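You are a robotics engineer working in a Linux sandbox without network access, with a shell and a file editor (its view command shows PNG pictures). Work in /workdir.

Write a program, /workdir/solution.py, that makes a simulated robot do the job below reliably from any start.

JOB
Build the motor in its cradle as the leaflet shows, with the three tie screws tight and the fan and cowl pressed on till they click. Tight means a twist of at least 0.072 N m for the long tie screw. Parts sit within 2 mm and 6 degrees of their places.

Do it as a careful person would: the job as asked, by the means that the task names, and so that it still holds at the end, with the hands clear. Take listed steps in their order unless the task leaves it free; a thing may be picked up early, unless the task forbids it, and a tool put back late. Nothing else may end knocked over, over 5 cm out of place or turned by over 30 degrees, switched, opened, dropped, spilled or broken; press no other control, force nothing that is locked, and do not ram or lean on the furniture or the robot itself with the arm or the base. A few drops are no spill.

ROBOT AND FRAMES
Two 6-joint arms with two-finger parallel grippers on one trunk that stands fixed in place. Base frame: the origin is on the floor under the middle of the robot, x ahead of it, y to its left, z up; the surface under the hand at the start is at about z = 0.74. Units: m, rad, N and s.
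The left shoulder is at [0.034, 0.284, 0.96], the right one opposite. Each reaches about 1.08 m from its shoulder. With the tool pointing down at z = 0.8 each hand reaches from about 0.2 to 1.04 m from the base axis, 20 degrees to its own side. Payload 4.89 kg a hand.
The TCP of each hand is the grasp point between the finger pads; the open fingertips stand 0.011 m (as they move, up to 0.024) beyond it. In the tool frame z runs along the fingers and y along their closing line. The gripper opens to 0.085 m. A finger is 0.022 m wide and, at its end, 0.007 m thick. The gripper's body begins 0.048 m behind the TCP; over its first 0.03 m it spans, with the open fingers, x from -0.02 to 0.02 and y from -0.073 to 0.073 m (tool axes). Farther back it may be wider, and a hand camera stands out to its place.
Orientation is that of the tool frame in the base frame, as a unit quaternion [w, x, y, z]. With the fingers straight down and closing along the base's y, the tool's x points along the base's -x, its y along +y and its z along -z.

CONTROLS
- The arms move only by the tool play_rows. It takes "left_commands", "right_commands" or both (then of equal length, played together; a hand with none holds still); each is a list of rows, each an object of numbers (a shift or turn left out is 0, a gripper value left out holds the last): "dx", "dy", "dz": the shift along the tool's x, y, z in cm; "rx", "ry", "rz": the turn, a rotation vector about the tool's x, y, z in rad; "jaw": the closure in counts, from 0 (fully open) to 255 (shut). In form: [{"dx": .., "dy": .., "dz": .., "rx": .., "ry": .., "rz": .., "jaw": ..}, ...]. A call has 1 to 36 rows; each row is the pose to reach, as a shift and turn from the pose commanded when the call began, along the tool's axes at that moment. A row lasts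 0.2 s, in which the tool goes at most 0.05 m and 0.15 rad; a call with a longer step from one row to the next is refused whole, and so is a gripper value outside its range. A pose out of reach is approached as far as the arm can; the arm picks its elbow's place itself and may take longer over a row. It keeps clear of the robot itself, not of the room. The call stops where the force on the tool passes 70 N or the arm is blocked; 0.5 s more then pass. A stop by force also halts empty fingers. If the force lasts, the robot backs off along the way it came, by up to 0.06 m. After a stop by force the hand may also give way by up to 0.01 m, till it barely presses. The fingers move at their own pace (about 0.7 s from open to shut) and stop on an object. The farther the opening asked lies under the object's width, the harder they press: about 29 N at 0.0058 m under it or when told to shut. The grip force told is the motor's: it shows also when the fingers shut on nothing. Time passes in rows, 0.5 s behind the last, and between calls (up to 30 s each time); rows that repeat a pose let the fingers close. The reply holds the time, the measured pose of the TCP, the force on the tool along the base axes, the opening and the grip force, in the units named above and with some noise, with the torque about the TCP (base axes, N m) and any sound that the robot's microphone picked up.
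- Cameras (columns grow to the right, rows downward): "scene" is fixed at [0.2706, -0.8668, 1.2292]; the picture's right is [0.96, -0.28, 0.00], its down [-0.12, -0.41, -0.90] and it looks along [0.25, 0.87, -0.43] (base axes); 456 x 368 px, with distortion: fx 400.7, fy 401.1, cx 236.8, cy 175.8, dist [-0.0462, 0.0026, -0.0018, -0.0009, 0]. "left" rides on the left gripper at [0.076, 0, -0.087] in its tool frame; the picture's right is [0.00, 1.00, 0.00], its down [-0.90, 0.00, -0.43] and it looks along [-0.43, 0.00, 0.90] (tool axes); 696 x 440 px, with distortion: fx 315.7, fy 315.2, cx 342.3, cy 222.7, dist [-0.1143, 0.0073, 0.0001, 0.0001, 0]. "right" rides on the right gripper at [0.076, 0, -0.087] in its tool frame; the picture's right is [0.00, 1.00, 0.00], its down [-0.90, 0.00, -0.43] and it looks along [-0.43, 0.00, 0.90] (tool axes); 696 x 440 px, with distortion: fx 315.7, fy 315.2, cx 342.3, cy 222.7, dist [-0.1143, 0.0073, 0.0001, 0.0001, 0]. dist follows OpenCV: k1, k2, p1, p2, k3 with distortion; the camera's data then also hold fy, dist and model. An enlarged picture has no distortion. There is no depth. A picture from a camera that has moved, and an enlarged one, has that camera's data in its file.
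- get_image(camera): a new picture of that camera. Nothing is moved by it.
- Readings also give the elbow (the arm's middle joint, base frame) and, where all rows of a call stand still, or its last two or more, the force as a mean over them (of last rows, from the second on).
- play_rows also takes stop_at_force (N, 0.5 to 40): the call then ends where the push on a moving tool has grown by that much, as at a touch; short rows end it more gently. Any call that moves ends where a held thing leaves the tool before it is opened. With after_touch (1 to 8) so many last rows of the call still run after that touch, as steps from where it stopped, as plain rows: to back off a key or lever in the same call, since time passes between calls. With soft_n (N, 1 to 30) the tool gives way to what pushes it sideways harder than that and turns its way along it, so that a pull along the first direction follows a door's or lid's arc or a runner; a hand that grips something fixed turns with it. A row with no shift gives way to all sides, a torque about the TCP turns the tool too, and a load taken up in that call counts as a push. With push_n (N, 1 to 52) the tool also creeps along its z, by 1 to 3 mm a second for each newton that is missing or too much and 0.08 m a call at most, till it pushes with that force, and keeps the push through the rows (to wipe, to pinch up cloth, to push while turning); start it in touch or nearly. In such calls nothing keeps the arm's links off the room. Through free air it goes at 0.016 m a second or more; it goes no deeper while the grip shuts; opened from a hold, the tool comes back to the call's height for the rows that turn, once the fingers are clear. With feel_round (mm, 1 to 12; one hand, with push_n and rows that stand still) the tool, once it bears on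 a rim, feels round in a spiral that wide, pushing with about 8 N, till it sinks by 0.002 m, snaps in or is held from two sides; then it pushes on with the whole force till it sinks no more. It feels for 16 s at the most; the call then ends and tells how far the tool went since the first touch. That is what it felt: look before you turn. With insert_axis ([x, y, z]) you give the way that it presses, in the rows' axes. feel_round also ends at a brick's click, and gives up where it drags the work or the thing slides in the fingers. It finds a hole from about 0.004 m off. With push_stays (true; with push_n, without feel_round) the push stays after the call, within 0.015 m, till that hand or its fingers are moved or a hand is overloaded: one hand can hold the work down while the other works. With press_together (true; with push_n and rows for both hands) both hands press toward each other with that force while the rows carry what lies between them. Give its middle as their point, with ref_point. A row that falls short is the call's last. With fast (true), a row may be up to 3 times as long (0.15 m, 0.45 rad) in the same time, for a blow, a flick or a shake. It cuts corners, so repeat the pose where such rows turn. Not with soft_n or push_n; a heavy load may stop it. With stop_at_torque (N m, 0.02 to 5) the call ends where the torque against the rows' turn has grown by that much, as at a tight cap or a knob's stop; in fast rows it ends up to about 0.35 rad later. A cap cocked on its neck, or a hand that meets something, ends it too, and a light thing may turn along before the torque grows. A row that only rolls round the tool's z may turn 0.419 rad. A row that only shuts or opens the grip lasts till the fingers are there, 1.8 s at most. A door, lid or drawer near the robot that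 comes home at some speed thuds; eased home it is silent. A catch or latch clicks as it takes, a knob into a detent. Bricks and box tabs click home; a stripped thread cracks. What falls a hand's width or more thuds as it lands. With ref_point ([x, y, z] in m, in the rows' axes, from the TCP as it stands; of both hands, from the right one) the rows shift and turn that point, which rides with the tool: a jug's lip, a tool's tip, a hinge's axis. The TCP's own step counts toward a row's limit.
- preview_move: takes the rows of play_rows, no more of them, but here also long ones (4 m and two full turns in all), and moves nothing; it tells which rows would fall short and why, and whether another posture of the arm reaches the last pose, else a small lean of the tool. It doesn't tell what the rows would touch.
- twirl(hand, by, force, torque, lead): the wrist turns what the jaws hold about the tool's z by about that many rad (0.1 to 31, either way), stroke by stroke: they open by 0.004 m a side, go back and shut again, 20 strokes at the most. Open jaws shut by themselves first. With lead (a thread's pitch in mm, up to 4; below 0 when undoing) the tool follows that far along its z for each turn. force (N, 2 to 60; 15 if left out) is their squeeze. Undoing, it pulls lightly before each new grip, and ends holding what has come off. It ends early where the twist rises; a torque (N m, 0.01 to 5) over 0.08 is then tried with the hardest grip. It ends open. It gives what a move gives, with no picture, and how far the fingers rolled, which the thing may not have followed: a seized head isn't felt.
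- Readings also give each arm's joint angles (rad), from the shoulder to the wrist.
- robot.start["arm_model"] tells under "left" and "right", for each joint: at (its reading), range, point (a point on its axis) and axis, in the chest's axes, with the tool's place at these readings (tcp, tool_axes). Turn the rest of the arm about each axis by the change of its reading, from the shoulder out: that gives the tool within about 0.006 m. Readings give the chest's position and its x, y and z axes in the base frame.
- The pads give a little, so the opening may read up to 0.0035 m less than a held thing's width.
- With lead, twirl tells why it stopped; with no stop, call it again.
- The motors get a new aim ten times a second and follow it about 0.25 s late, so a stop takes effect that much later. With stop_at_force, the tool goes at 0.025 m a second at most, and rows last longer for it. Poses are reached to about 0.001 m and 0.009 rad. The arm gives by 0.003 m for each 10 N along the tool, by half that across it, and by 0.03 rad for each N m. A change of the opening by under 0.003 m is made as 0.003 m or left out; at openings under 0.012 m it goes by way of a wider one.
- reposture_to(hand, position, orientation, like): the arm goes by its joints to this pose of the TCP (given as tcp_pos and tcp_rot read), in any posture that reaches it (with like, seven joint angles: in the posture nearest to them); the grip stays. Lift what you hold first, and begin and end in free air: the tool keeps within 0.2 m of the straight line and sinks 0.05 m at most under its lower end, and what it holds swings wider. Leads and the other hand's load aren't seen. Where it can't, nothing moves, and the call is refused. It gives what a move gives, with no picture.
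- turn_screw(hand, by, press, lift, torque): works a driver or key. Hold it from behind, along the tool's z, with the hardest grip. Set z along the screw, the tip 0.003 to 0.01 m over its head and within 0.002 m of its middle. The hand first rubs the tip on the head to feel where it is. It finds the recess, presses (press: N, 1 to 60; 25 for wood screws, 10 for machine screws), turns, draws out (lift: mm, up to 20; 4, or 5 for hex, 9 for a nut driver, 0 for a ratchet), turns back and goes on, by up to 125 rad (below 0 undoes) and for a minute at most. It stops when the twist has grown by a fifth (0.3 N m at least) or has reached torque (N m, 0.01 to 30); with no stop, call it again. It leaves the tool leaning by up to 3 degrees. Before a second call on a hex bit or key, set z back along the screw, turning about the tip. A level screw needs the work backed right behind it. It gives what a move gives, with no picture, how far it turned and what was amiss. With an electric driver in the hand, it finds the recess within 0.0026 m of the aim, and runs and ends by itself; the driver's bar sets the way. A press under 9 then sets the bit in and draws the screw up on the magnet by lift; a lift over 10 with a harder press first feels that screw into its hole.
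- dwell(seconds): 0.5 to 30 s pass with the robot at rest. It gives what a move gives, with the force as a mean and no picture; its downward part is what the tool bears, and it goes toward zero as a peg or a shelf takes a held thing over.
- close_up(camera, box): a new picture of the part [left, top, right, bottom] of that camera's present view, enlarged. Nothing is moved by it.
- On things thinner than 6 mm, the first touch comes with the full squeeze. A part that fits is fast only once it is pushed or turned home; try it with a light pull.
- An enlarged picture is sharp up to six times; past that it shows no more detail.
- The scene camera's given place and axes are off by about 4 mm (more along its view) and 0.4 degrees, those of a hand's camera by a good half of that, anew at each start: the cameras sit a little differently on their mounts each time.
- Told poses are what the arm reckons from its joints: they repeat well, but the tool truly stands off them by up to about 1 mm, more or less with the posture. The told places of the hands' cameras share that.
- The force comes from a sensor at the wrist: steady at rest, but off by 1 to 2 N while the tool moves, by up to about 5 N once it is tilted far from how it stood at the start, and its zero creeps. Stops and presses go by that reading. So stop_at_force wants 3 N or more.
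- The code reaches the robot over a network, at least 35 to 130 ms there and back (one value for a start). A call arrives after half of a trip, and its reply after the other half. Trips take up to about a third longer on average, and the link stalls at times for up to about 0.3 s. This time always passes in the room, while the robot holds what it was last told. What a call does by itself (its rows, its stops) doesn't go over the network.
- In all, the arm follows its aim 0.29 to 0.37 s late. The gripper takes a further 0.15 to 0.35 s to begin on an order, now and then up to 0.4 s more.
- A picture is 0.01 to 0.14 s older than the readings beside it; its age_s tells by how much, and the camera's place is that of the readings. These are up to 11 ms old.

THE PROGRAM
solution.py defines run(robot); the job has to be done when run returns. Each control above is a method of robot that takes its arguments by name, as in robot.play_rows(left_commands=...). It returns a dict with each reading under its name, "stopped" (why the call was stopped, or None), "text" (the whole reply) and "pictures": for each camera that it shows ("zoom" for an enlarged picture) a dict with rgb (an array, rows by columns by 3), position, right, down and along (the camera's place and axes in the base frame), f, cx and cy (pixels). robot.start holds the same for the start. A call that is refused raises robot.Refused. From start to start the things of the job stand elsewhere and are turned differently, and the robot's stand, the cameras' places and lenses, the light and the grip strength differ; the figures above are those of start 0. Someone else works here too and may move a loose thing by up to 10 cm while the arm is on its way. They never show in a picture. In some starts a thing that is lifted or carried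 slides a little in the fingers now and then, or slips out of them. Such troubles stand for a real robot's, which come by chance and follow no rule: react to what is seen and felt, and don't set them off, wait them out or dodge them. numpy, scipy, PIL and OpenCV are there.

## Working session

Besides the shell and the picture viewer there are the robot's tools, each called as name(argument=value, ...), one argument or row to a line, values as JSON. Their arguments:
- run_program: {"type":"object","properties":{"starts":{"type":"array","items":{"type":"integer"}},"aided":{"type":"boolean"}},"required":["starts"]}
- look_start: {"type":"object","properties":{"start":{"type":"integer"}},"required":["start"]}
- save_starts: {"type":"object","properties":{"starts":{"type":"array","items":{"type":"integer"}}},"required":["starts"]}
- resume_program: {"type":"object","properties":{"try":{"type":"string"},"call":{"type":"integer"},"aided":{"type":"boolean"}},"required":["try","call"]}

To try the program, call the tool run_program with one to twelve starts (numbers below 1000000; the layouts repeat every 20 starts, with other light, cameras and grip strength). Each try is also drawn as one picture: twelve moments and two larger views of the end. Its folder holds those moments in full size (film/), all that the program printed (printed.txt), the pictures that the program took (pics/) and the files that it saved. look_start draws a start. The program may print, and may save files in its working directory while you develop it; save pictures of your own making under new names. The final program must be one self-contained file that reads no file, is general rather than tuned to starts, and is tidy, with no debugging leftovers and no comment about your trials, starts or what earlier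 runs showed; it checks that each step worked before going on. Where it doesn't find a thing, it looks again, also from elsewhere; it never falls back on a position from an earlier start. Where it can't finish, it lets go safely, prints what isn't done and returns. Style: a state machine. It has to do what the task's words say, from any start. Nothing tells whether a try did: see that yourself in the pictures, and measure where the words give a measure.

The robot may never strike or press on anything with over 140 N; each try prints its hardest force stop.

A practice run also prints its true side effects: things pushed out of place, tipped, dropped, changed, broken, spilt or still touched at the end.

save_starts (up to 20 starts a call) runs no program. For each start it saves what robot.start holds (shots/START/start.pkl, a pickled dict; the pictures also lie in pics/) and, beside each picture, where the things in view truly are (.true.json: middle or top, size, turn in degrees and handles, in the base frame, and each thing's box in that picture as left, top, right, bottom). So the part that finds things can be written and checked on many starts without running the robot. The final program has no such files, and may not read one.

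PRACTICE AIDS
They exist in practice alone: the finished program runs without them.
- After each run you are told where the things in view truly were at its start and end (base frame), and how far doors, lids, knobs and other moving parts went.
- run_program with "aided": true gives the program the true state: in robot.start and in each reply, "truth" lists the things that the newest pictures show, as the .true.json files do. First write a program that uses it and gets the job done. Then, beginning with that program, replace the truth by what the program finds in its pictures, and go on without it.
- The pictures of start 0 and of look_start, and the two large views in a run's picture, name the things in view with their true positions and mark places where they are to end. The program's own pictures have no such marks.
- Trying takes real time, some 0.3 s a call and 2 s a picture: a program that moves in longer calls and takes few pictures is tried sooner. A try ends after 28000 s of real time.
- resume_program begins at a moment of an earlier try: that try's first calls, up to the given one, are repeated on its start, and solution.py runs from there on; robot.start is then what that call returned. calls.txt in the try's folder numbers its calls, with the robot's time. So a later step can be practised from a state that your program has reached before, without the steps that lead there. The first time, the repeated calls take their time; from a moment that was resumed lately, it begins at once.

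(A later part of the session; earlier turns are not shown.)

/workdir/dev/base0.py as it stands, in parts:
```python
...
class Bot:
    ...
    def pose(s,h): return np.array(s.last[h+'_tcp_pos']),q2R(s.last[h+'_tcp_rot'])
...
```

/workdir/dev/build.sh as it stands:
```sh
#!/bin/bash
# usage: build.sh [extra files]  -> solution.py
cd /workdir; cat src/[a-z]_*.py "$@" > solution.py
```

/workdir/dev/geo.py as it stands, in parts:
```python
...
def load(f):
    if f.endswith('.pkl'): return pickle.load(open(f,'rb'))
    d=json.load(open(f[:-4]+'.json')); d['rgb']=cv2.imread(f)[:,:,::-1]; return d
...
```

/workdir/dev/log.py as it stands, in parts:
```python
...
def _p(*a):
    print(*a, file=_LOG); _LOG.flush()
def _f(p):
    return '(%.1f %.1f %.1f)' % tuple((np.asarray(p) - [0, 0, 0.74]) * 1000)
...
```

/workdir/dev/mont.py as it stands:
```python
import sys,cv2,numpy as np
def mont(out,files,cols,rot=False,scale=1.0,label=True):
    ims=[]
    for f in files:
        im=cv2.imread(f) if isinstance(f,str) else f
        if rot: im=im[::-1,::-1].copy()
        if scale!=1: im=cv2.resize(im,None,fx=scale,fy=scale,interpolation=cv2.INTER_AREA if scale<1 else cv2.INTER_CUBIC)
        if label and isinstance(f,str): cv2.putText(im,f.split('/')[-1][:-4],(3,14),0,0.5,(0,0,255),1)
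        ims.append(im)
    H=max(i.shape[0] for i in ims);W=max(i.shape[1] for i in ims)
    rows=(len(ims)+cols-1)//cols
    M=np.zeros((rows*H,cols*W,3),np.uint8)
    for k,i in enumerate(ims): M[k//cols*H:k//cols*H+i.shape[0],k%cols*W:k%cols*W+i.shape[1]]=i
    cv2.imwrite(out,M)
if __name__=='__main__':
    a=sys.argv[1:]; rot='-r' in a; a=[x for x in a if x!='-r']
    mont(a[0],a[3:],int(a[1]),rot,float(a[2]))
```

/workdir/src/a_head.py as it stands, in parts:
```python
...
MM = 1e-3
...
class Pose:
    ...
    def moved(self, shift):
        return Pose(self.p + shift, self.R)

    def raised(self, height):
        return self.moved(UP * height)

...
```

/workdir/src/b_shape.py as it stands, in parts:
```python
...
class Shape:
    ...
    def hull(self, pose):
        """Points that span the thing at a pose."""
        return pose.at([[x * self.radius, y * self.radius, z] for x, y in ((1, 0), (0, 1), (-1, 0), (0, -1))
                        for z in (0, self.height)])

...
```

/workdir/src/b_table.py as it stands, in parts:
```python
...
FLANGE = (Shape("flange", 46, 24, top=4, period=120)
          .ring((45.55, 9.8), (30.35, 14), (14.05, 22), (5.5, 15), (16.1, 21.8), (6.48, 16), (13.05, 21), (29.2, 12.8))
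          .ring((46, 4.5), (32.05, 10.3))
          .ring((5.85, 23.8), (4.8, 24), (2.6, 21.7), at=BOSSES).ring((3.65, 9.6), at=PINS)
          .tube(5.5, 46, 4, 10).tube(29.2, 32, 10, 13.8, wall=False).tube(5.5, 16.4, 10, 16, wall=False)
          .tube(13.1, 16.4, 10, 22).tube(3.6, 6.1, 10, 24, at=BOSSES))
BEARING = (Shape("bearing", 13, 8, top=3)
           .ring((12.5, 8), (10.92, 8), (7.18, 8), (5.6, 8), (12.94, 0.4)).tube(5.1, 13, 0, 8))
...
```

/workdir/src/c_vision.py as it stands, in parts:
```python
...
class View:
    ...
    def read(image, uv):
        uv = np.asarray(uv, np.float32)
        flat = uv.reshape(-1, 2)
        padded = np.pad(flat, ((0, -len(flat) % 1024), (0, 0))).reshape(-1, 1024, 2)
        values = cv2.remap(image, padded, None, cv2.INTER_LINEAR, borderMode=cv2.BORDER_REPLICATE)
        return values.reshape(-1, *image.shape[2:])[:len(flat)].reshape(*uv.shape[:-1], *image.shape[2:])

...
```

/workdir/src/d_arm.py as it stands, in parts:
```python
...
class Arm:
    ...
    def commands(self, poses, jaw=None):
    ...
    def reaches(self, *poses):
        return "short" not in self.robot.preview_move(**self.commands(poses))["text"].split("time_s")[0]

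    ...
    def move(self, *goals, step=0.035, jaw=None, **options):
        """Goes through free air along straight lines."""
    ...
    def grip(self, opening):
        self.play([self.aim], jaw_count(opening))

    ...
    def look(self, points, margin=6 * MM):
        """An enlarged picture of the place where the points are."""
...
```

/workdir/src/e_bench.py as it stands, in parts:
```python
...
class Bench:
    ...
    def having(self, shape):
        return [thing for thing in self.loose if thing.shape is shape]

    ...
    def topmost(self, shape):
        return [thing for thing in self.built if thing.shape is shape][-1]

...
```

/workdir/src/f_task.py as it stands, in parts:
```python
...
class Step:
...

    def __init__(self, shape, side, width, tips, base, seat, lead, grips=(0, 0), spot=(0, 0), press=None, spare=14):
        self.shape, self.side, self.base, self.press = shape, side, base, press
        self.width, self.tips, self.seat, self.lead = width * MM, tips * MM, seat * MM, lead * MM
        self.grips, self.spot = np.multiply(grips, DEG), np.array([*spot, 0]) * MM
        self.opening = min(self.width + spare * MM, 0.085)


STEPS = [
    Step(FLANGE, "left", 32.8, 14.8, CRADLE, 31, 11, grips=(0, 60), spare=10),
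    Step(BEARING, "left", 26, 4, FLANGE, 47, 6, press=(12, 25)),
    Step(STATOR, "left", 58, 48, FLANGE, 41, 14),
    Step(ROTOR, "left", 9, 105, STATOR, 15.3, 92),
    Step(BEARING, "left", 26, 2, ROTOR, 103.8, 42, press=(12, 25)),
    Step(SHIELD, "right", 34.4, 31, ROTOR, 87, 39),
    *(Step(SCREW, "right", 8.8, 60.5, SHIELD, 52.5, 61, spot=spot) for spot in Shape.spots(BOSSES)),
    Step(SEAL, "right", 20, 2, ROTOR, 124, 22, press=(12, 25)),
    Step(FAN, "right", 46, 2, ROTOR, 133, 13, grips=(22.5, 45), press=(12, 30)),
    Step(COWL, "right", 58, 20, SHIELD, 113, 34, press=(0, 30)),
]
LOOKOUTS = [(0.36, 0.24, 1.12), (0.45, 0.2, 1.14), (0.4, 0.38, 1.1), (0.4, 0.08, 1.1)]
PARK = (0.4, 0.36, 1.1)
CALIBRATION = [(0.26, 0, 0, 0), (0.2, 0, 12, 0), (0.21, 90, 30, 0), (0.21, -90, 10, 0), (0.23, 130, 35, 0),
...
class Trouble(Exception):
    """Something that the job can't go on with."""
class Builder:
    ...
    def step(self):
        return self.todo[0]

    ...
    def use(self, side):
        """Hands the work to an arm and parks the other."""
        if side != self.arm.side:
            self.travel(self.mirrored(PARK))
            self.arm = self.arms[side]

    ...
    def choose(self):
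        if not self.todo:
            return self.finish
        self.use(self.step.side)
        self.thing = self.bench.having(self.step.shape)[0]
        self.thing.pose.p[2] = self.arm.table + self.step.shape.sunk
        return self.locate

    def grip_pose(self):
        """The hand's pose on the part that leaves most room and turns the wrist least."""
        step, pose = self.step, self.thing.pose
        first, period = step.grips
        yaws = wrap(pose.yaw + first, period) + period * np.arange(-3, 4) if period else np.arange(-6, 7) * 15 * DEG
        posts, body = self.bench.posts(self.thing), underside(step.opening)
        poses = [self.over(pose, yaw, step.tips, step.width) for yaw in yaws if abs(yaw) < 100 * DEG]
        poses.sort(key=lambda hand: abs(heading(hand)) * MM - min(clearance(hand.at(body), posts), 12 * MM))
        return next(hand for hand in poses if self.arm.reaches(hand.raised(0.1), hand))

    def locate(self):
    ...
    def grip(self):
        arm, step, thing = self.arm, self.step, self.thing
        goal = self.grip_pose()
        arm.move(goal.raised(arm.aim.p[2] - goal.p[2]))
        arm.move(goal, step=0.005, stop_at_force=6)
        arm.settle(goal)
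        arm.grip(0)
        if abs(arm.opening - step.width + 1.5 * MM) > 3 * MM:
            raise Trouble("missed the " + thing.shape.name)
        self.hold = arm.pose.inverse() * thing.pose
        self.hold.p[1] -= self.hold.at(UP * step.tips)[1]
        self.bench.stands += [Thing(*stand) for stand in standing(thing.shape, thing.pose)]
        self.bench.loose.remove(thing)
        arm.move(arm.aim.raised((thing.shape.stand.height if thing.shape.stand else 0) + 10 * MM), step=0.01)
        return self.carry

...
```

```bash
cd /workdir && python3 - <<'EOF'
s=open('src/f_task.py').read()
s=s.replace('''        return next(hand for hand in poses if self.arm.reaches(hand.raised(0.1), hand))
''','''        return poses[0]
''')
s=s.replace('''        self.use(self.step.side)
        self.thing = self.bench.having(self.step.shape)[0]
        self.thing.pose.p[2] = self.arm.table + self.step.shape.sunk
        return self.locate
''','''        self.thing = self.bench.having(self.step.shape)[0]
        for side in ("left", "right") if self.thing.pose.p[1] > 0 else ("right", "left"):
            self.use(side)
            self.thing.pose.p[2] = self.arm.table + self.step.shape.sunk
            hand = self.grip_pose()
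            if self.arm.reaches(hand.raised(0.2), hand.moved([-5 * MM, 0, 0])):
                return self.locate
        raise Trouble("the " + self.step.shape.name + " is out of reach")
''')
s=s.replace("PARK = (0.4, 0.36, 1.1)","PARK = (0.38, 0.58, 1.12)")
s=s.replace('shape, side, width','shape, width').replace('self.shape, self.side, self.base, self.press = shape, side, base, press','self.shape, self.base, self.press = shape, base, press').replace('"left", 3','3').replace('"left", 2','2').replace('"left", 5','5').replace('"left", 9','9').replace('"right", 3','3').replace('"right", 8','8').replace('"right", 2','2').replace('"right", 4','4').replace('"right", 5','5')
open('src/f_task.py','w').write(s)
s=open('src/d_arm.py').read()
s=s.replace('''"short" not in self.robot.preview_move(**self.commands(poses))["text"].split("time_s")[0]''','''"would fall short" not in self.robot.preview_move(**self.commands(poses))["text"]''')
open('src/d_arm.py','w').write(s)
EOF
grep -n "Step(" src/f_task.py
cat > dev/cfg.py <<'EOF'
RESUME = '/workdir/runs/011_start1/s120_choose.pkl'
def HOOK(b):
    b.bench.topmost(FLANGE).pose.p[2]=0.771
def STOP(b, name): return name == 'choose' and len(b.todo) <= 3
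EOF
dev/build.sh dev/log.py dev/cfg.py
```

```text
21:    Step(FLANGE, 32.8, 14.8, CRADLE, 31, 11, grips=(0, 60), spare=10),
22:    Step(BEARING, 26, 4, FLANGE, 47, 6, press=(12, 25)),
23:    Step(STATOR, 58, 48, FLANGE, 41, 14),
24:    Step(ROTOR, 9, 105, STATOR, 15.3, 92),
25:    Step(BEARING, 26, 2, ROTOR, 103.8, 42, press=(12, 25)),
26:    Step(SHIELD, 34.4, 31, ROTOR, 87, 39),
27:    *(Step(SCREW, 8.8, 60.5, SHIELD, 52.5, 61, spot=spot) for spot in Shape.spots(BOSSES)),
28:    Step(SEAL, 20, 2, ROTOR, 124, 22, press=(12, 25)),
29:    Step(FAN, 46, 2, ROTOR, 133, 13, grips=(22.5, 45), press=(12, 30)),
30:    Step(COWL, 58, 20, SHIELD, 113, 34, press=(0, 30)),
```

resume_program(
  try="011_start1",
  call=120,
  aided=true,
)

```text
start 1: the program ran to its end; ended at 221 s after 3 calls; force stops 0; side effects: none; picture: runs/013_start1/film.png
truly, at the start (base frame, m): round motor flange middle [0.348, 0.099, 0.752], turned -71.0 degrees; small sealed bearing middle [0.305, 0.277, 0.744], turned -58.0 degrees; small sealed bearing middle [0.29, 0.336, 0.744], turned -80.0 degrees; finned motor stator middle [0.529, 0.172, 0.773], turned -95.0 degrees; motor rotor middle [0.495, 0.315, 0.81], turned -90.0 degrees; motor end shield middle [0.393, -0.08, 0.759], turned -129.0 degrees; rubber shaft seal middle [0.365, -0.192, 0.744], turned -101.0 degrees; long tie screw middle [0.525, -0.127, 0.776], turned -90.0 degrees; long tie screw middle [0.525, -0.165, 0.776], turned -90.0 degrees; long tie screw middle [0.525, -0.203, 0.776], turned -90.0 degrees; cooling fan middle [0.378, -0.248, 0.746], turned -97.0 degrees; fan cowl middle [0.313, -0.338, 0.76], turned -63.0 degrees; cross screwdriver middle [0.518, -0.295, 0.845], turned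 102.0 degrees; leaflet middle [0.754, 0.113, 0.873], turned -72.0 degrees; ear defenders middle [0.805, 0.475, 0.781], turned -75.0 degrees; masking tape middle [0.805, -0.335, 0.752], turned -84.0 degrees
truly, at the end (base frame, m): round motor flange middle [0.455, 0.025, 0.783], turned -90.0 degrees; small sealed bearing middle [0.29, 0.336, 0.744], turned -80.0 degrees; finned motor stator middle [0.455, 0.025, 0.814], turned -95.0 degrees; motor rotor middle [0.455, 0.025, 0.82], turned -90.0 degrees; motor end shield middle [0.393, -0.08, 0.759], turned -129.0 degrees; rubber shaft seal middle [0.365, -0.192, 0.744], turned -101.0 degrees; long tie screw middle [0.525, -0.127, 0.776], turned -90.0 degrees; long tie screw middle [0.525, -0.165, 0.776], turned -90.0 degrees; long tie screw middle [0.525, -0.203, 0.776], turned -90.0 degrees; cooling fan middle [0.378, -0.248, 0.746], turned -97.0 degrees; fan cowl middle [0.313, -0.338, 0.76], turned -63.0 degrees; cross screwdriver middle [0.518, -0.295, 0.845], turned 102.0 degrees
Traceback (most recent call last):
  File "solution.py", line 1122, in run
    b.run()
    ~~~~~^^
  File "solution.py", line 811, in run
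    state = state()
  File "solution.py", line 1092, in g
    r = f(self, *a, **k)
  File "solution.py", line 914, in choose
    raise Trouble("the " + self.step.shape.name + " is out of reach")
<run_path>.Trouble: the bearing is out of reach

calls 123 t 221.2 todo ['bearing', 'end shield', 'tie screw', 'tie screw', 'tie screw', 'seal', 'fan', 'cowl']
```

```bash
cd /workdir && cat runs/013_start1/log.txt | head -8; python3 - <<'EOF'
import pickle
d=pickle.load(open('/workdir/shots/1/start.pkl','rb'))
for k,v in d['arm_model'].items(): print(k,v)
print(d['text'][-900:])
EOF
```

```text
== choose bearing  (call 120, t 0)
  preview left hand would fall short: row 2 (row 2: the arm would meet the robot's body; short by 0.065 m and 0.0 rad; another posture of the arm reaches the last pose)
  #122 t221 l play_rows n25  -> (380.0 579.3 381.4) h-0.1 lean(-0.2 0.1) F[-0.1, -1.7, 0.2] M[0.22, -0.01, 0.0] w70.0 g0 
  preview right hand would fall short: row 1, 2 (row 1: the arm would meet the other arm; short by 0.054 m and 0.0 rad; no clear posture reaches the last pose from here; it does with the tool turned by [0.262, 0.0, 0.0] rad about the base axes)
Traceback (most recent call last):
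  File "solution.py", line 1122, in run
    b.run()
    ~~~~~^^
left {'at': [-0.011, 0.31329, 0.0, 1.40656, 1.72055, 1.57027, -0.01082], 'range': [[-2.96706, 2.96706], [-1.65806, 1.95477], [0.0, 0.0], [0.03491, 2.86234], [-1.15192, 4.76475], [-2.96706, 2.96706], [-3.05433, 3.05433]], 'point': [[0.06, 0.42, 0.0], [0.0615, 0.282, 0.0], [0.0615, 0.282, 0.0], [0.1911, 0.4144, 0.4043], [0.5787, 0.4187, 0.3461], [0.5801, 0.2918, 0.3461], [0.6802, 0.2928, 0.2462]], 'axis': [[0.0, 0.0, -1.0], [-0.0111, 0.9999, 0.0], [0.0, 0.0, 0.0], [-0.0111, 0.9999, 0.0], [0.0111, -0.9999, 0.0], [0.9999, 0.0111, 0.0007], [-0.0007, 0.0004, 1.0]], 'slides': [False, False, False, False, False, False, False], 'tcp': [0.6803, 0.2928, 0.1041], 'tool_axes': [[-1.0, -0.0002, -0.0007], [-0.0002, 1.0, -0.0004], [0.0007, -0.0004, -1.0]]}
right {'at': [-0.12095, 0.07714, 0.0, 1.77867, 1.85511, 1.57132, -0.12147], 'range': [[-2.96706, 2.96706], [-1.65806, 1.95477], [0.0, 0.0], [0.03491, 2.86234], [-1.15192, 4.76475], [-2.96706, 2.96706], [-3.05433, 3.05433]], 'point': [[0.06, -0.42, 0.0], [0.0766, -0.283, 0.0], [0.0766, -0.283, 0.0], [0.0934, -0.417, 0.4237], [0.4668, -0.4624, 0.3135], [0.4821, -0.3363, 0.3135], [0.5813, -0.3484, 0.2134]], 'axis': [[0.0, 0.0, 1.0], [0.1206, 0.9927, 0.0], [0.0, 0.0, 0.0], [0.1206, 0.9927, 0.0], [-0.1206, -0.9927, 0.0], [-0.9927, 0.1206, 0.0007], [-0.0008, -0.0004, -1.0]], 'slides': [False, False, False, False, False, False, False], 'tcp': [0.5812, -0.3485, 0.0714], 'tool_axes': [[-1.0, -0.0005, 0.0008], [-0.0005, 1.0, -0.0004], [-0.0008, -0.0004, -1.0]]}
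time_s: 0.0
left_tcp_pos: [0.6802, 0.2929, 1.0642]
left_tcp_rot: [0.0, 0.0, 1.0, 0.0]
left_wrist_force: [0.0, 0.0, 0.0]
left_moment: [0.0, 0.0, 0.0]
left_gripper_width: 0.0851
left_finger_force: 0.1
left_joint angles: [-0.01, 0.314, 0.0, 1.407, 1.721, 1.571, -0.01]
left_elbow: [0.191, 0.4149, 1.364]
right_tcp_pos: [0.5813, -0.3483, 1.0316]
right_tcp_rot: [0.0, -0.001, 1.0, 0.0]
right_wrist_force: [0.0, 0.0, 0.0]
right_moment: [0.0, 0.0, 0.0]
right_gripper_width: 0.0851
right_finger_force: 0.1
right_joint angles: [-0.12, 0.077, 0.0, 1.778, 1.855, 1.571, -0.122]
right_elbow: [0.094, -0.417, 1.384]
chest position: [0.0, 0.0, 0.96]
chest axes: [[1.0, 0.0004, 0.0], [-0.0004, 1.0, 0.0], [0.0, 0.0, 1.0]]
```

```bash
cd /workdir && python3 - <<'EOF'
import json,numpy as np,glob
for st in range(20):
    T={}
    for f in glob.glob(f'shots/{st}/pics/*.true.json'):
        for t in json.load(open(f))['things']: T[(t['name'],tuple(t['centre']))]=t
    out=[]
    for (n,c),t in T.items():
        d=np.hypot(c[0]-0.06,abs(c[1])-0.42)
        if d<0.31: out.append('%s %.3f %s'%(n.split()[-1],d,c[:2]))
    print(st,out)
EOF
```

```text
0 ['bearing 0.293 (0.336, 0.321)', 'cowl 0.309 (0.363, -0.362)']
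1 ['bearing 0.284 (0.305, 0.277)', 'bearing 0.245 (0.29, 0.336)', 'cowl 0.266 (0.313, -0.338)']
2 ['bearing 0.253 (0.279, 0.293)']
3 ['bearing 0.274 (0.321, 0.335)', 'bearing 0.234 (0.293, 0.397)', 'cowl 0.309 (0.364, -0.363)']
4 ['bearing 0.229 (0.276, 0.345)', 'seal 0.284 (0.284, -0.246)']
5 ['seal 0.292 (0.283, -0.231)', 'cowl 0.251 (0.297, -0.338)']
6 ['bearing 0.257 (0.285, 0.296)', 'cowl 0.306 (0.359, -0.353)']
7 ['bearing 0.293 (0.351, 0.386)', 'seal 0.293 (0.297, -0.247)', 'cowl 0.304 (0.355, -0.347)']
8 ['bearing 0.300 (0.36, 0.428)', 'cowl 0.244 (0.284, -0.322)']
9 ['bearing 0.258 (0.309, 0.353)']
10 ['bearing 0.282 (0.339, 0.378)', 'seal 0.309 (0.31, -0.238)']
11 ['seal 0.292 (0.292, -0.242)']
12 ['cowl 0.293 (0.337, -0.326)']
13 ['bearing 0.241 (0.294, 0.362)', 'cowl 0.270 (0.326, -0.375)']
14 ['bearing 0.262 (0.296, 0.306)']
15 ['bearing 0.262 (0.315, 0.359)', 'cowl 0.309 (0.363, -0.36)']
16 ['bearing 0.253 (0.302, 0.347)', 'cowl 0.284 (0.333, -0.34)']
17 ['bearing 0.229 (0.273, 0.337)', 'cowl 0.277 (0.332, -0.368)']
18 ['seal 0.302 (0.331, -0.287)']
19 ['cowl 0.296 (0.332, -0.302)']
```

```bash
cd /workdir && cat > dev/cfg.py <<'EOF'
RESUME = None
def STOP(b, name): return name == 'choose' and len(b.todo) <= 3
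EOF
dev/build.sh dev/log.py dev/cfg.py
cat > dev/lg.sh <<'EOF'
#!/bin/bash
# lg.sh RUN [from-pattern]: the log without plain free-air rows
sed -n "/${2:-==}/,\$p" /workdir/runs/$1/log.txt | grep -v "^  #[0-9]* t[0-9]* . play_rows n[0-9]*  -> .*g0 $" | sed -e 's/stopped in row \([0-9]*\) ([a-z]* hand): the force on the tool changed by as much as was asked; the commanded pose now lies on the row.s line, as far along as the tool got/STOP\1/' -e 's/ M\[[^]]*\]//' -e 's/play_rows //' -e "s/{'stop_at_force': \([0-9]*\)}/sf\1/" | cut -c1-${3:-420}
EOF
chmod +x dev/lg.sh
```

```text
(no output)
```

run_program(
  starts=[0],
  aided=true,
)

```text
start 0: the program ran to its end; ended at 128 s after 64 calls; force stops 1, the hardest at 70 N; side effects: mo bearing is still touched; picture: runs/014_start0/film.png
truly, at the start (base frame, m): round motor flange middle [0.356, 0.097, 0.752], turned -95.0 degrees; small sealed bearing middle [0.336, 0.321, 0.744], turned -122.0 degrees; small sealed bearing middle [0.413, 0.394, 0.744], turned -104.0 degrees; finned motor stator middle [0.567, 0.148, 0.773], turned -80.0 degrees; motor rotor middle [0.495, 0.315, 0.81], turned -90.0 degrees; motor end shield middle [0.358, -0.033, 0.759], turned -105.0 degrees; rubber shaft seal middle [0.423, -0.266, 0.744], turned -88.0 degrees; long tie screw middle [0.525, -0.127, 0.776], turned -90.0 degrees; long tie screw middle [0.525, -0.165, 0.776], turned -90.0 degrees; long tie screw middle [0.525, -0.203, 0.776], turned -90.0 degrees; cooling fan middle [0.38, -0.164, 0.746], turned -120.0 degrees; fan cowl middle [0.363, -0.362, 0.76], turned -114.0 degrees; cross screwdriver middle [0.518, -0.295, 0.845], turned 102.0 degrees; masking tape middle [0.805, -0.335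, 0.752], turned -84.0 degrees; marker pen middle [0.805, -0.505, 0.749], turned -25.0 degrees; leaflet middle [0.784, 0.003, 0.873], turned -85.0 degrees
truly, at the end (base frame, m): round motor flange middle [0.455, 0.025, 0.783], turned -90.0 degrees; small sealed bearing middle [0.333, 0.317, 0.744], turned -123.0 degrees; small sealed bearing middle [0.413, 0.394, 0.744], turned -104.0 degrees; finned motor stator middle [0.567, 0.148, 0.773], turned -80.0 degrees; motor rotor middle [0.495, 0.315, 0.81], turned -90.0 degrees; motor end shield middle [0.358, -0.033, 0.759], turned -105.0 degrees; rubber shaft seal middle [0.423, -0.266, 0.744], turned -88.0 degrees; long tie screw middle [0.525, -0.127, 0.776], turned -90.0 degrees; long tie screw middle [0.525, -0.165, 0.776], turned -90.0 degrees; long tie screw middle [0.525, -0.203, 0.776], turned -90.0 degrees; cooling fan middle [0.38, -0.164, 0.746], turned -120.0 degrees; fan cowl middle [0.363, -0.362, 0.76], turned -114.0 degrees; cross screwdriver middle [0.518, -0.295, 0.845], turned 102.0 degrees
Traceback (most recent call last):
  File "solution.py", line 1122, in run
    b.run()
    ~~~~~^^
  File "solution.py", line 811, in run
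    state = state()
  File "solution.py", line 1092, in g
    r = f(self, *a, **k)
  File "solution.py", line 945, in grip
    raise Trouble("missed the " + thing.shape.name)
<run_path>.Trouble: missed the bearing

calls 64 t 127.9 todo ['bearing', 'stator', 'rotor', 'bearing', 'end shield', 'tie screw', 'tie screw', 'tie screw', 'seal', 'fan', 'cowl']
```

```bash
cd /workdir && sed -n '/== insert flange/,$p' runs/014_start0/log.txt | cut -c1-400 | head -40; python3 dev/mont.py v/a.png 3 0.85 $(ls runs/014_start0/m*.jpg | tail -3)
```

```text
== insert flange  (call 48, t 106)
  #49 t108 l play_rows n3  -> (455.8 26.2 83.1) h0.2 lean(0.2 0.0) F[-0.1, -0.5, -1.6] M[0.08, -0.01, 0.01] w32.8 g28 
  #50 t109 l play_rows n2  -> (455.7 25.2 83.2) h0.2 lean(0.2 0.0) F[-0.3, 0.0, -1.8] M[0.02, -0.04, 0.02] w32.8 g28 
  #51 t113 l play_rows n19 {'stop_at_force': 18} -> (455.6 25.1 68.4) h0.2 lean(0.2 0.0) F[0.3, -0.5, -1.4] M[0.08, 0.05, 0.02] w32.8 g30 stopped in row 17 (left hand): the force on the tool changed by as much as was asked; the commanded pose now lies on the row's line, as far along as the tool got
  #52 t114 l dwell n0 {'seconds': 0.5} -> (455.7 25.1 68.8) h0.2 lean(0.2 0.0) F[0.2, -0.6, -1.5] M[0.1, 0.04, 0.03] w32.8 g28 
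  #53 t115 l play_rows n1  -> (455.7 25.1 68.8) h0.2 lean(0.2 0.0) F[0.3, -0.5, 0.2] M[0.09, 0.04, 0.01] w42.3 g0 
== check flange  (call 53, t 115)
  #54 t116 l play_rows n2  -> (455.9 25.1 103.4) h0.2 lean(0.2 0.0) F[0.3, 0.0, -0.5] M[0.01, 0.03, 0.02] w42.3 g0 
  #55 t118 l play_rows n1  -> (455.8 25.1 103.5) h0.2 lean(0.2 0.0) F[0.5, 0.0, -0.2] M[0.02, 0.05, 0.02] w69.5 g0 
   fit m019 flange score 0.70 at (455.5 25.6 31.3) yaw 0.3 tilt (0.0 -0.1) moved [ 0.31  0.19 -0.16] dyaw -0.1 measure
== choose bearing  (call 56, t 118)
  preview every row is in reach
== locate bearing  (call 57, t 118)
  #58 t121 l play_rows n13  -> (333.6 320.8 109.5) h0.2 lean(-0.2 -0.0) F[0.5, -0.4, 0.0] M[0.08, 0.05, 0.03] w40.5 g0 
   fit m020 bearing score 0.67 at (336.0 321.8 0.5) yaw 0.0 tilt (-0.0 -0.0) moved [1.94 0.79 0.  ] dyaw 0.0 measure
  #60 t124 l play_rows n5  -> (335.9 321.7 47.3) h0.2 lean(-0.2 -0.0) F[-0.6, -0.2, 0.3] M[0.06, -0.09, 0.0] w40.5 g0 
   fit m021 bearing score 0.77 at (335.9 321.6 0.5) yaw 0.0 tilt (-0.0 -0.0) moved [-0.1  -0.16  0.01] dyaw 0.0 measure
== grip bearing  (call 61, t 124)
  #62 t125 l play_rows n2  -> (335.9 321.7 47.3) h0.2 lean(-0.2 -0.0) F[-0.4, 0.0, 0.0] M[0.04, -0.06, 0.01] w40.5 g0 
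  #63 t127 l play_rows n5 {'stop_at_force': 6} -> (336.0 322.3 28.8) h-0.3 lean(-0.2 0.0) F[-0.3, -0.2, 0.5] M[0.03, -0.07, 0.0] w40.5 g0 
  #64 t128 l play_rows n1  -> (336.5 322.1 32.3) h-0.3 lean(-0.1 0.0) F[1.3, 0.0, 0.4] M[0.0, 0.07, -0.01] w0.0 g20 stops so far: 1, the hardest at 70 N | stopped in row 1 (left hand): the force on the tool passed its limit at 70 N (the readings are from after the stop); the commanded pose is now the measured one
Traceback (most recent call last):
  File "solution.py", line 1122, in run
    b.run()
    ~~~~~^^
  File "solution.py", line 811, in run
    state = state()
  File "solution.py", line 1092, in g
    r = f(self, *a, **k)
  File "solution.py", line 945, in grip
    raise Trouble("missed the " + thing.shape.name)
<run_path>.Trouble: missed the bearing
```

View /workdir/v/a.png

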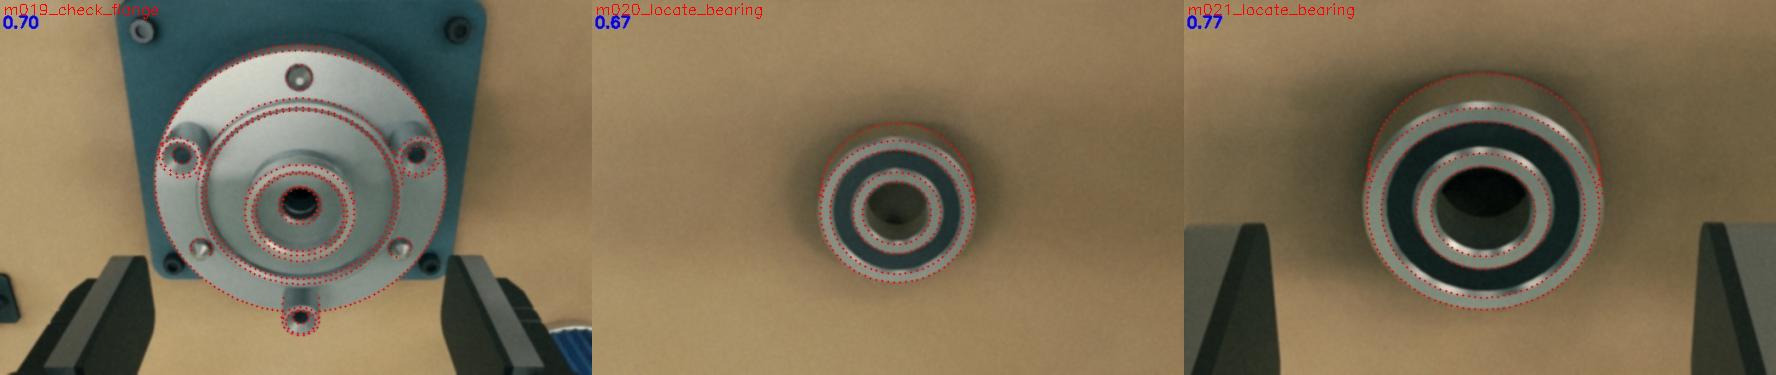

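```bash
cd /workdir && cat > dev/cfg.py <<'EOF'
RESUME = '/workdir/runs/014_start0/s057_locate.pkl'
def HOOK(b):
    def test():
        arm,thing=b.arm,b.thing
        for tips,target in ((1,20),(2,20),(3,20),(2,0),(3,0),(4,20),(4.7,20),(5.5,20),(4,0)):
            b.todo[0].tips=tips*MM
            b.locate()
            goal=b.grip_pose(); arm.move(goal,step=0.005,stop_at_force=6)
            arm.grip(target*MM); _p('RESULT',tips,target,_f(arm.pose.p),arm.opening,arm.force,arm.stopped)
            if tips in (1,4): arm.look(BEARING.hull(thing.pose),15*MM)
            arm.grip(0.04); arm.move(arm.aim.raised(0.03))
    return test
def STOP(b, name): return False
EOF
dev/build.sh dev/log.py dev/cfg.py
```

```text
(no output)
```

resume_program(
  try="014_start0",
  call=57,
  aided=true,
)

```text
start 0: the program ran to its end; ended at 118 s after 0 calls; force stops 0; side effects: none; picture: runs/015_start0/film.png
truly, at the start (base frame, m): round motor flange middle [0.356, 0.097, 0.752], turned -95.0 degrees; small sealed bearing middle [0.336, 0.321, 0.744], turned -122.0 degrees; small sealed bearing middle [0.413, 0.394, 0.744], turned -104.0 degrees; finned motor stator middle [0.567, 0.148, 0.773], turned -80.0 degrees; motor rotor middle [0.495, 0.315, 0.81], turned -90.0 degrees; motor end shield middle [0.358, -0.033, 0.759], turned -105.0 degrees; rubber shaft seal middle [0.423, -0.266, 0.744], turned -88.0 degrees; long tie screw middle [0.525, -0.127, 0.776], turned -90.0 degrees; long tie screw middle [0.525, -0.165, 0.776], turned -90.0 degrees; long tie screw middle [0.525, -0.203, 0.776], turned -90.0 degrees; cooling fan middle [0.38, -0.164, 0.746], turned -120.0 degrees; fan cowl middle [0.363, -0.362, 0.76], turned -114.0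 degrees; cross screwdriver middle [0.518, -0.295, 0.845], turned 102.0 degrees; masking tape middle [0.805, -0.335, 0.752], turned -84.0 degrees; marker pen middle [0.805, -0.505, 0.749], turned -25.0 degrees; leaflet middle [0.784, 0.003, 0.873], turned -85.0 degrees
truly, at the end (base frame, m): round motor flange middle [0.455, 0.025, 0.783], turned -90.0 degrees; small sealed bearing middle [0.336, 0.321, 0.744], turned -122.0 degrees; small sealed bearing middle [0.413, 0.394, 0.744], turned -104.0 degrees; finned motor stator middle [0.567, 0.148, 0.773], turned -80.0 degrees; motor rotor middle [0.495, 0.315, 0.81], turned -90.0 degrees; motor end shield middle [0.358, -0.033, 0.759], turned -105.0 degrees; rubber shaft seal middle [0.423, -0.266, 0.744], turned -88.0 degrees; long tie screw middle [0.525, -0.127, 0.776], turned -90.0 degrees; long tie screw middle [0.525, -0.165, 0.776], turned -90.0 degrees; long tie screw middle [0.525, -0.203, 0.776], turned -90.0 degrees; cooling fan middle [0.38, -0.164, 0.746], turned -120.0 degrees; fan cowl middle [0.363, -0.362, 0.76], turned -114.0 degrees; leaflet middle [0.784, 0.003, 0.873], turned -85.0 degrees; cross screwdriver middle [0.518, -0.295, 0.845], turned 102.0 degrees
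    ~~~~~^^
  File "solution.py", line 811, in run
    state = state()
  File "solution.py", line 1132, in test
    b.locate()
    ~~~~~~~~^^
  File "solution.py", line 1090, in g
    if name in ('choose', 'locate', 'carry', 'tighten', 'insert'): _save(self, name)
                                                                   ~~~~~^^^^^^^^^^^^
  File "solution.py", line 1108, in _save
    _P(open('s%03d_%s.pkl' % (_S['calls'], name), 'wb')).dump(b.__dict__)
    ~~~~~~~~~~~~~~~~~~~~~~~~~~~~~~~~~~~~~~~~~~~~~~~~~~~~~~~~~^^^^^^^^^^^^
AttributeError: Can't get local object 'HOOK.<locals>.test'

calls 57 t 0 todo ['bearing', 'stator', 'rotor', 'bearing', 'end shield', 'tie screw', 'tie screw', 'tie screw', 'seal', 'fan', 'cowl']
```

```bash
cd /workdir && grep -B1 RESULT runs/015_start0/log.txt | cut -c1-200 | grep -v "^--"
```

```text
(no output)
```

```bash
cd /workdir && sed -i "s/.dump(b.__dict__)/.dump({k: v for k, v in b.__dict__.items() if k != 'survey'})/" dev/log.py && dev/build.sh dev/log.py dev/cfg.py
```

```text
(no output)
```

resume_program(
  try="014_start0",
  call=57,
  aided=true,
)

```text
start 0: the program ran to its end; ended at 210 s after 75 calls; force stops 0; side effects: none; picture: runs/016_start0/film.png
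truly, at the start (base frame, m): round motor flange middle [0.356, 0.097, 0.752], turned -95.0 degrees; small sealed bearing middle [0.336, 0.321, 0.744], turned -122.0 degrees; small sealed bearing middle [0.413, 0.394, 0.744], turned -104.0 degrees; finned motor stator middle [0.567, 0.148, 0.773], turned -80.0 degrees; motor rotor middle [0.495, 0.315, 0.81], turned -90.0 degrees; motor end shield middle [0.358, -0.033, 0.759], turned -105.0 degrees; rubber shaft seal middle [0.423, -0.266, 0.744], turned -88.0 degrees; long tie screw middle [0.525, -0.127, 0.776], turned -90.0 degrees; long tie screw middle [0.525, -0.165, 0.776], turned -90.0 degrees; long tie screw middle [0.525, -0.203, 0.776], turned -90.0 degrees; cooling fan middle [0.38, -0.164, 0.746], turned -120.0 degrees; fan cowl middle [0.363, -0.362, 0.76], turned -114.0 degrees; cross screwdriver middle [0.518, -0.295, 0.845], turned 102.0 degrees; masking tape middle [0.805, -0.335, 0.752], turned -84.0 degrees; marker pen middle [0.805, -0.505, 0.749], turned -25.0 degrees; leaflet middle [0.784, 0.003, 0.873], turned -85.0 degrees
truly, at the end (base frame, m): round motor flange middle [0.455, 0.025, 0.783], turned -90.0 degrees; small sealed bearing middle [0.336, 0.325, 0.744], turned -125.0 degrees; small sealed bearing middle [0.413, 0.394, 0.744], turned -104.0 degrees; finned motor stator middle [0.567, 0.148, 0.773], turned -80.0 degrees; motor rotor middle [0.495, 0.315, 0.81], turned -90.0 degrees; motor end shield middle [0.358, -0.033, 0.759], turned -105.0 degrees; rubber shaft seal middle [0.423, -0.266, 0.744], turned -88.0 degrees; long tie screw middle [0.525, -0.127, 0.776], turned -90.0 degrees; long tie screw middle [0.525, -0.165, 0.776], turned -90.0 degrees; long tie screw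 middle [0.525, -0.203, 0.776], turned -90.0 degrees; cooling fan middle [0.38, -0.164, 0.746], turned -120.0 degrees; fan cowl middle [0.363, -0.362, 0.76], turned -114.0 degrees; cross screwdriver middle [0.518, -0.295, 0.845], turned 102.0 degrees
calls 132 t 210.0 todo ['bearing', 'stator', 'rotor', 'bearing', 'end shield', 'tie screw', 'tie screw', 'tie screw', 'seal', 'fan', 'cowl']
```

```bash
cd /workdir && grep -B2 RESULT runs/016_start0/log.txt | cut -c1-200 | grep -v "^--"
```

```text
  #62 t126 l play_rows n6 {'stop_at_force': 6} -> (336.0 322.0 26.2) h0.2 lean(-0.2 -0.0) F[0.3, 0.0, 0.3] M[0.0, 0.04, 0.02] w40.5 g0 
  #63 t127 l play_rows n1  -> (336.0 322.0 26.3) h-0.3 lean(-0.2 -0.1) F[-0.5, 0.2, 3.0] M[-0.03, 0.01, -0.02] w26.0 g25 
RESULT 1 20 (336.0 322.0 26.3) 0.026 [-0.5  0.2  3. ] None
  #71 t136 l play_rows n6 {'stop_at_force': 6} -> (336.3 322.4 26.4) h0.2 lean(0.1 -0.1) F[-0.3, -0.1, 0.2] M[0.04, -0.04, 0.02] w39.9 g0 
  #72 t138 l play_rows n1  -> (336.4 322.4 26.5) h0.2 lean(0.1 -0.1) F[-0.4, -0.4, 0.7] M[0.06, -0.04, 0.02] w26.0 g28 
RESULT 2 20 (336.4 322.4 26.5) 0.026 [-0.4 -0.4  0.7] None
  #79 t146 l play_rows n5 {'stop_at_force': 6} -> (336.0 322.7 27.3) h0.2 lean(0.1 -0.1) F[0.1, -0.1, 0.5] M[0.03, 0.01, 0.02] w39.9 g0 
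  #80 t147 l play_rows n1  -> (336.0 322.7 27.4) h-0.3 lean(0.1 -0.1) F[0.4, -0.1, 0.7] M[0.04, 0.04, 0.02] w26.0 g25 
RESULT 3 20 (336.0 322.7 27.4) 0.026 [ 0.4 -0.1  0.7] None
  #87 t156 l play_rows n6 {'stop_at_force': 6} -> (336.5 323.2 26.1) h0.2 lean(0.0 0.0) F[0.0, 0.0, 0.5] M[0.03, 0.01, 0.02] w39.9 g0 
  #88 t157 l play_rows n1  -> (336.6 323.2 26.1) h0.2 lean(-0.1 -0.0) F[0.3, -0.1, 0.5] M[0.06, 0.04, 0.01] w26.0 g28 
RESULT 2 0 (336.6 323.2 26.1) 0.026 [ 0.3 -0.1  0.5] None
  #95 t165 l play_rows n5 {'stop_at_force': 6} -> (336.1 324.3 26.7) h-0.2 lean(-0.1 0.0) F[0.1, -0.4, 1.0] M[0.07, 0.0, 0.03] w39.9 g0 
  #96 t167 l play_rows n1  -> (336.1 324.3 26.8) h-0.2 lean(-0.1 0.0) F[0.5, 0.1, 1.3] M[-0.01, 0.04, 0.03] w26.0 g29 
RESULT 3 0 (336.1 324.3 26.8) 0.026 [0.5 0.1 1.3] None
  #103 t175 l play_rows n5 {'stop_at_force': 6} -> (336.1 324.5 28.6) h0.2 lean(-0.1 -0.0) F[0.2, -0.1, 0.6] M[0.04, 0.01, 0.0] w39.9 g0 
  #104 t177 l play_rows n1  -> (336.3 324.5 28.8) h0.2 lean(-0.1 -0.0) F[0.1, -0.3, 0.6] M[0.06, 0.0, 0.02] w26.0 g28 
RESULT 4 20 (336.3 324.5 28.8) 0.026 [ 0.1 -0.3  0.6] None
  #112 t185 l play_rows n5 {'stop_at_force': 6} -> (336.0 324.7 28.7) h-0.3 lean(0.1 0.3) F[0.1, 0.2, 0.4] M[-0.01, 0.01, 0.02] w39.9 g0 
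  #113 t187 l play_rows n1  -> (336.0 324.8 28.7) h0.2 lean(0.1 0.2) F[0.1, 0.0, 0.7] M[0.02, 0.0, 0.02] w26.0 g28 
RESULT 4.7 20 (336.0 324.8 28.7) 0.026 [0.1 0.  0.7] None
  #120 t195 l play_rows n5 {'stop_at_force': 6} -> (336.1 325.0 30.3) h0.1 lean(-0.1 -0.0) F[-0.2, -0.5, 0.3] M[0.11, -0.04, -0.01] w39.9 g0 
  #121 t197 l play_rows n1  -> (335.7 324.8 31.5) h0.0 lean(-0.1 -0.1) F[-0.4, -0.4, 7.3] M[0.01, 0.09, 0.0] w20.1 g0 
RESULT 5.5 20 (335.7 324.8 31.5) 0.0201 [-0.4 -0.4  7.3] None
  #128 t206 l play_rows n5 {'stop_at_force': 6} -> (336.8 325.2 27.9) h-0.0 lean(0.1 0.0) F[0.2, -0.3, 0.1] M[0.05, 0.02, -0.01] w39.9 g0 
  #129 t207 l play_rows n1  -> (336.9 325.2 28.1) h-0.0 lean(0.2 0.0) F[0.0, -0.4, 0.6] M[0.04, 0.0, 0.02] w26.0 g29 
RESULT 4 0 (336.9 325.2 28.1) 0.026 [ 0.  -0.4  0.6] None
```

```bash
cd /workdir && sed -i 's/Step(BEARING, 26, 4, FLANGE/Step(BEARING, 26, 2.5, FLANGE/; s/Step(BEARING, 26, 2, ROTOR/Step(BEARING, 26, 2.5, ROTOR/; s/        arm.grip(0)$/        arm.grip(step.width - 6.5 * MM)/' src/f_task.py && cat > dev/cfg.py <<'EOF'
RESUME = '/workdir/runs/014_start0/s057_locate.pkl'
def STOP(b, name): return name == 'choose' and len(b.todo) <= 3
EOF
dev/build.sh dev/log.py dev/cfg.py
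```

```text
(no output)
```

resume_program(
  try="014_start0",
  call=57,
  aided=true,
)

```text
start 0: the program ran to its end; ended at 305 s after 107 calls; force stops 0; side effects: none; picture: runs/017_start0/film.png
truly, at the start (base frame, m): round motor flange middle [0.356, 0.097, 0.752], turned -95.0 degrees; small sealed bearing middle [0.336, 0.321, 0.744], turned -122.0 degrees; small sealed bearing middle [0.413, 0.394, 0.744], turned -104.0 degrees; finned motor stator middle [0.567, 0.148, 0.773], turned -80.0 degrees; motor rotor middle [0.495, 0.315, 0.81], turned -90.0 degrees; motor end shield middle [0.358, -0.033, 0.759], turned -105.0 degrees; rubber shaft seal middle [0.423, -0.266, 0.744], turned -88.0 degrees; long tie screw middle [0.525, -0.127, 0.776], turned -90.0 degrees; long tie screw middle [0.525, -0.165, 0.776], turned -90.0 degrees; long tie screw middle [0.525, -0.203, 0.776], turned -90.0 degrees; cooling fan middle [0.38, -0.164, 0.746], turned -120.0 degrees; fan cowl middle [0.363, -0.362, 0.76], turned -114.0 degrees; cross screwdriver middle [0.518, -0.295, 0.845], turned 102.0 degrees; masking tape middle [0.805, -0.335, 0.752], turned -84.0 degrees; marker pen middle [0.805, -0.505, 0.749], turned -25.0 degrees; leaflet middle [0.784, 0.003, 0.873], turned -85.0 degrees
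truly, at the end (base frame, m): round motor flange middle [0.455, 0.025, 0.783], turned -90.0 degrees; small sealed bearing middle [0.455, 0.025, 0.791], turned -124.0 degrees; small sealed bearing middle [0.455, 0.025, 0.848], turned -104.0 degrees; finned motor stator middle [0.455, 0.025, 0.814], turned -81.0 degrees; motor rotor middle [0.455, 0.025, 0.82], turned -90.0 degrees; motor end shield middle [0.461, 0.024, 0.846], turned -105.0 degrees; rubber shaft seal middle [0.423, -0.266, 0.744], turned -88.0 degrees; long tie screw middle [0.525, -0.127, 0.776], turned -90.0 degrees; long tie screw middle [0.525, -0.165, 0.776], turned -90.0 degrees; long tie screw middle [0.525, -0.203, 0.776], turned -90.0 degrees; cooling fan middle [0.38, -0.164, 0.746], turned -120.0 degrees; fan cowl middle [0.363, -0.362, 0.76], turned -114.0 degrees; cross screwdriver middle [0.518, -0.295, 0.845], turned 102.0 degrees; leaflet middle [0.784, 0.003, 0.873], turned -85.0 degrees; masking tape middle [0.805, -0.335, 0.752], turned -84.0 degrees
Traceback (most recent call last):
  File "solution.py", line 1122, in run
    b.run()
    ~~~~~^^
  File "solution.py", line 811, in run
    state = state()
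  File "solution.py", line 1092, in g
    r = f(self, *a, **k)
  File "solution.py", line 934, in locate
    raise Trouble("lost sight of the " + thing.shape.name)
<run_path>.Trouble: lost sight of the tie screw

calls 164 t 304.5 todo ['tie screw', 'tie screw', 'tie screw', 'seal', 'fan', 'cowl']
```

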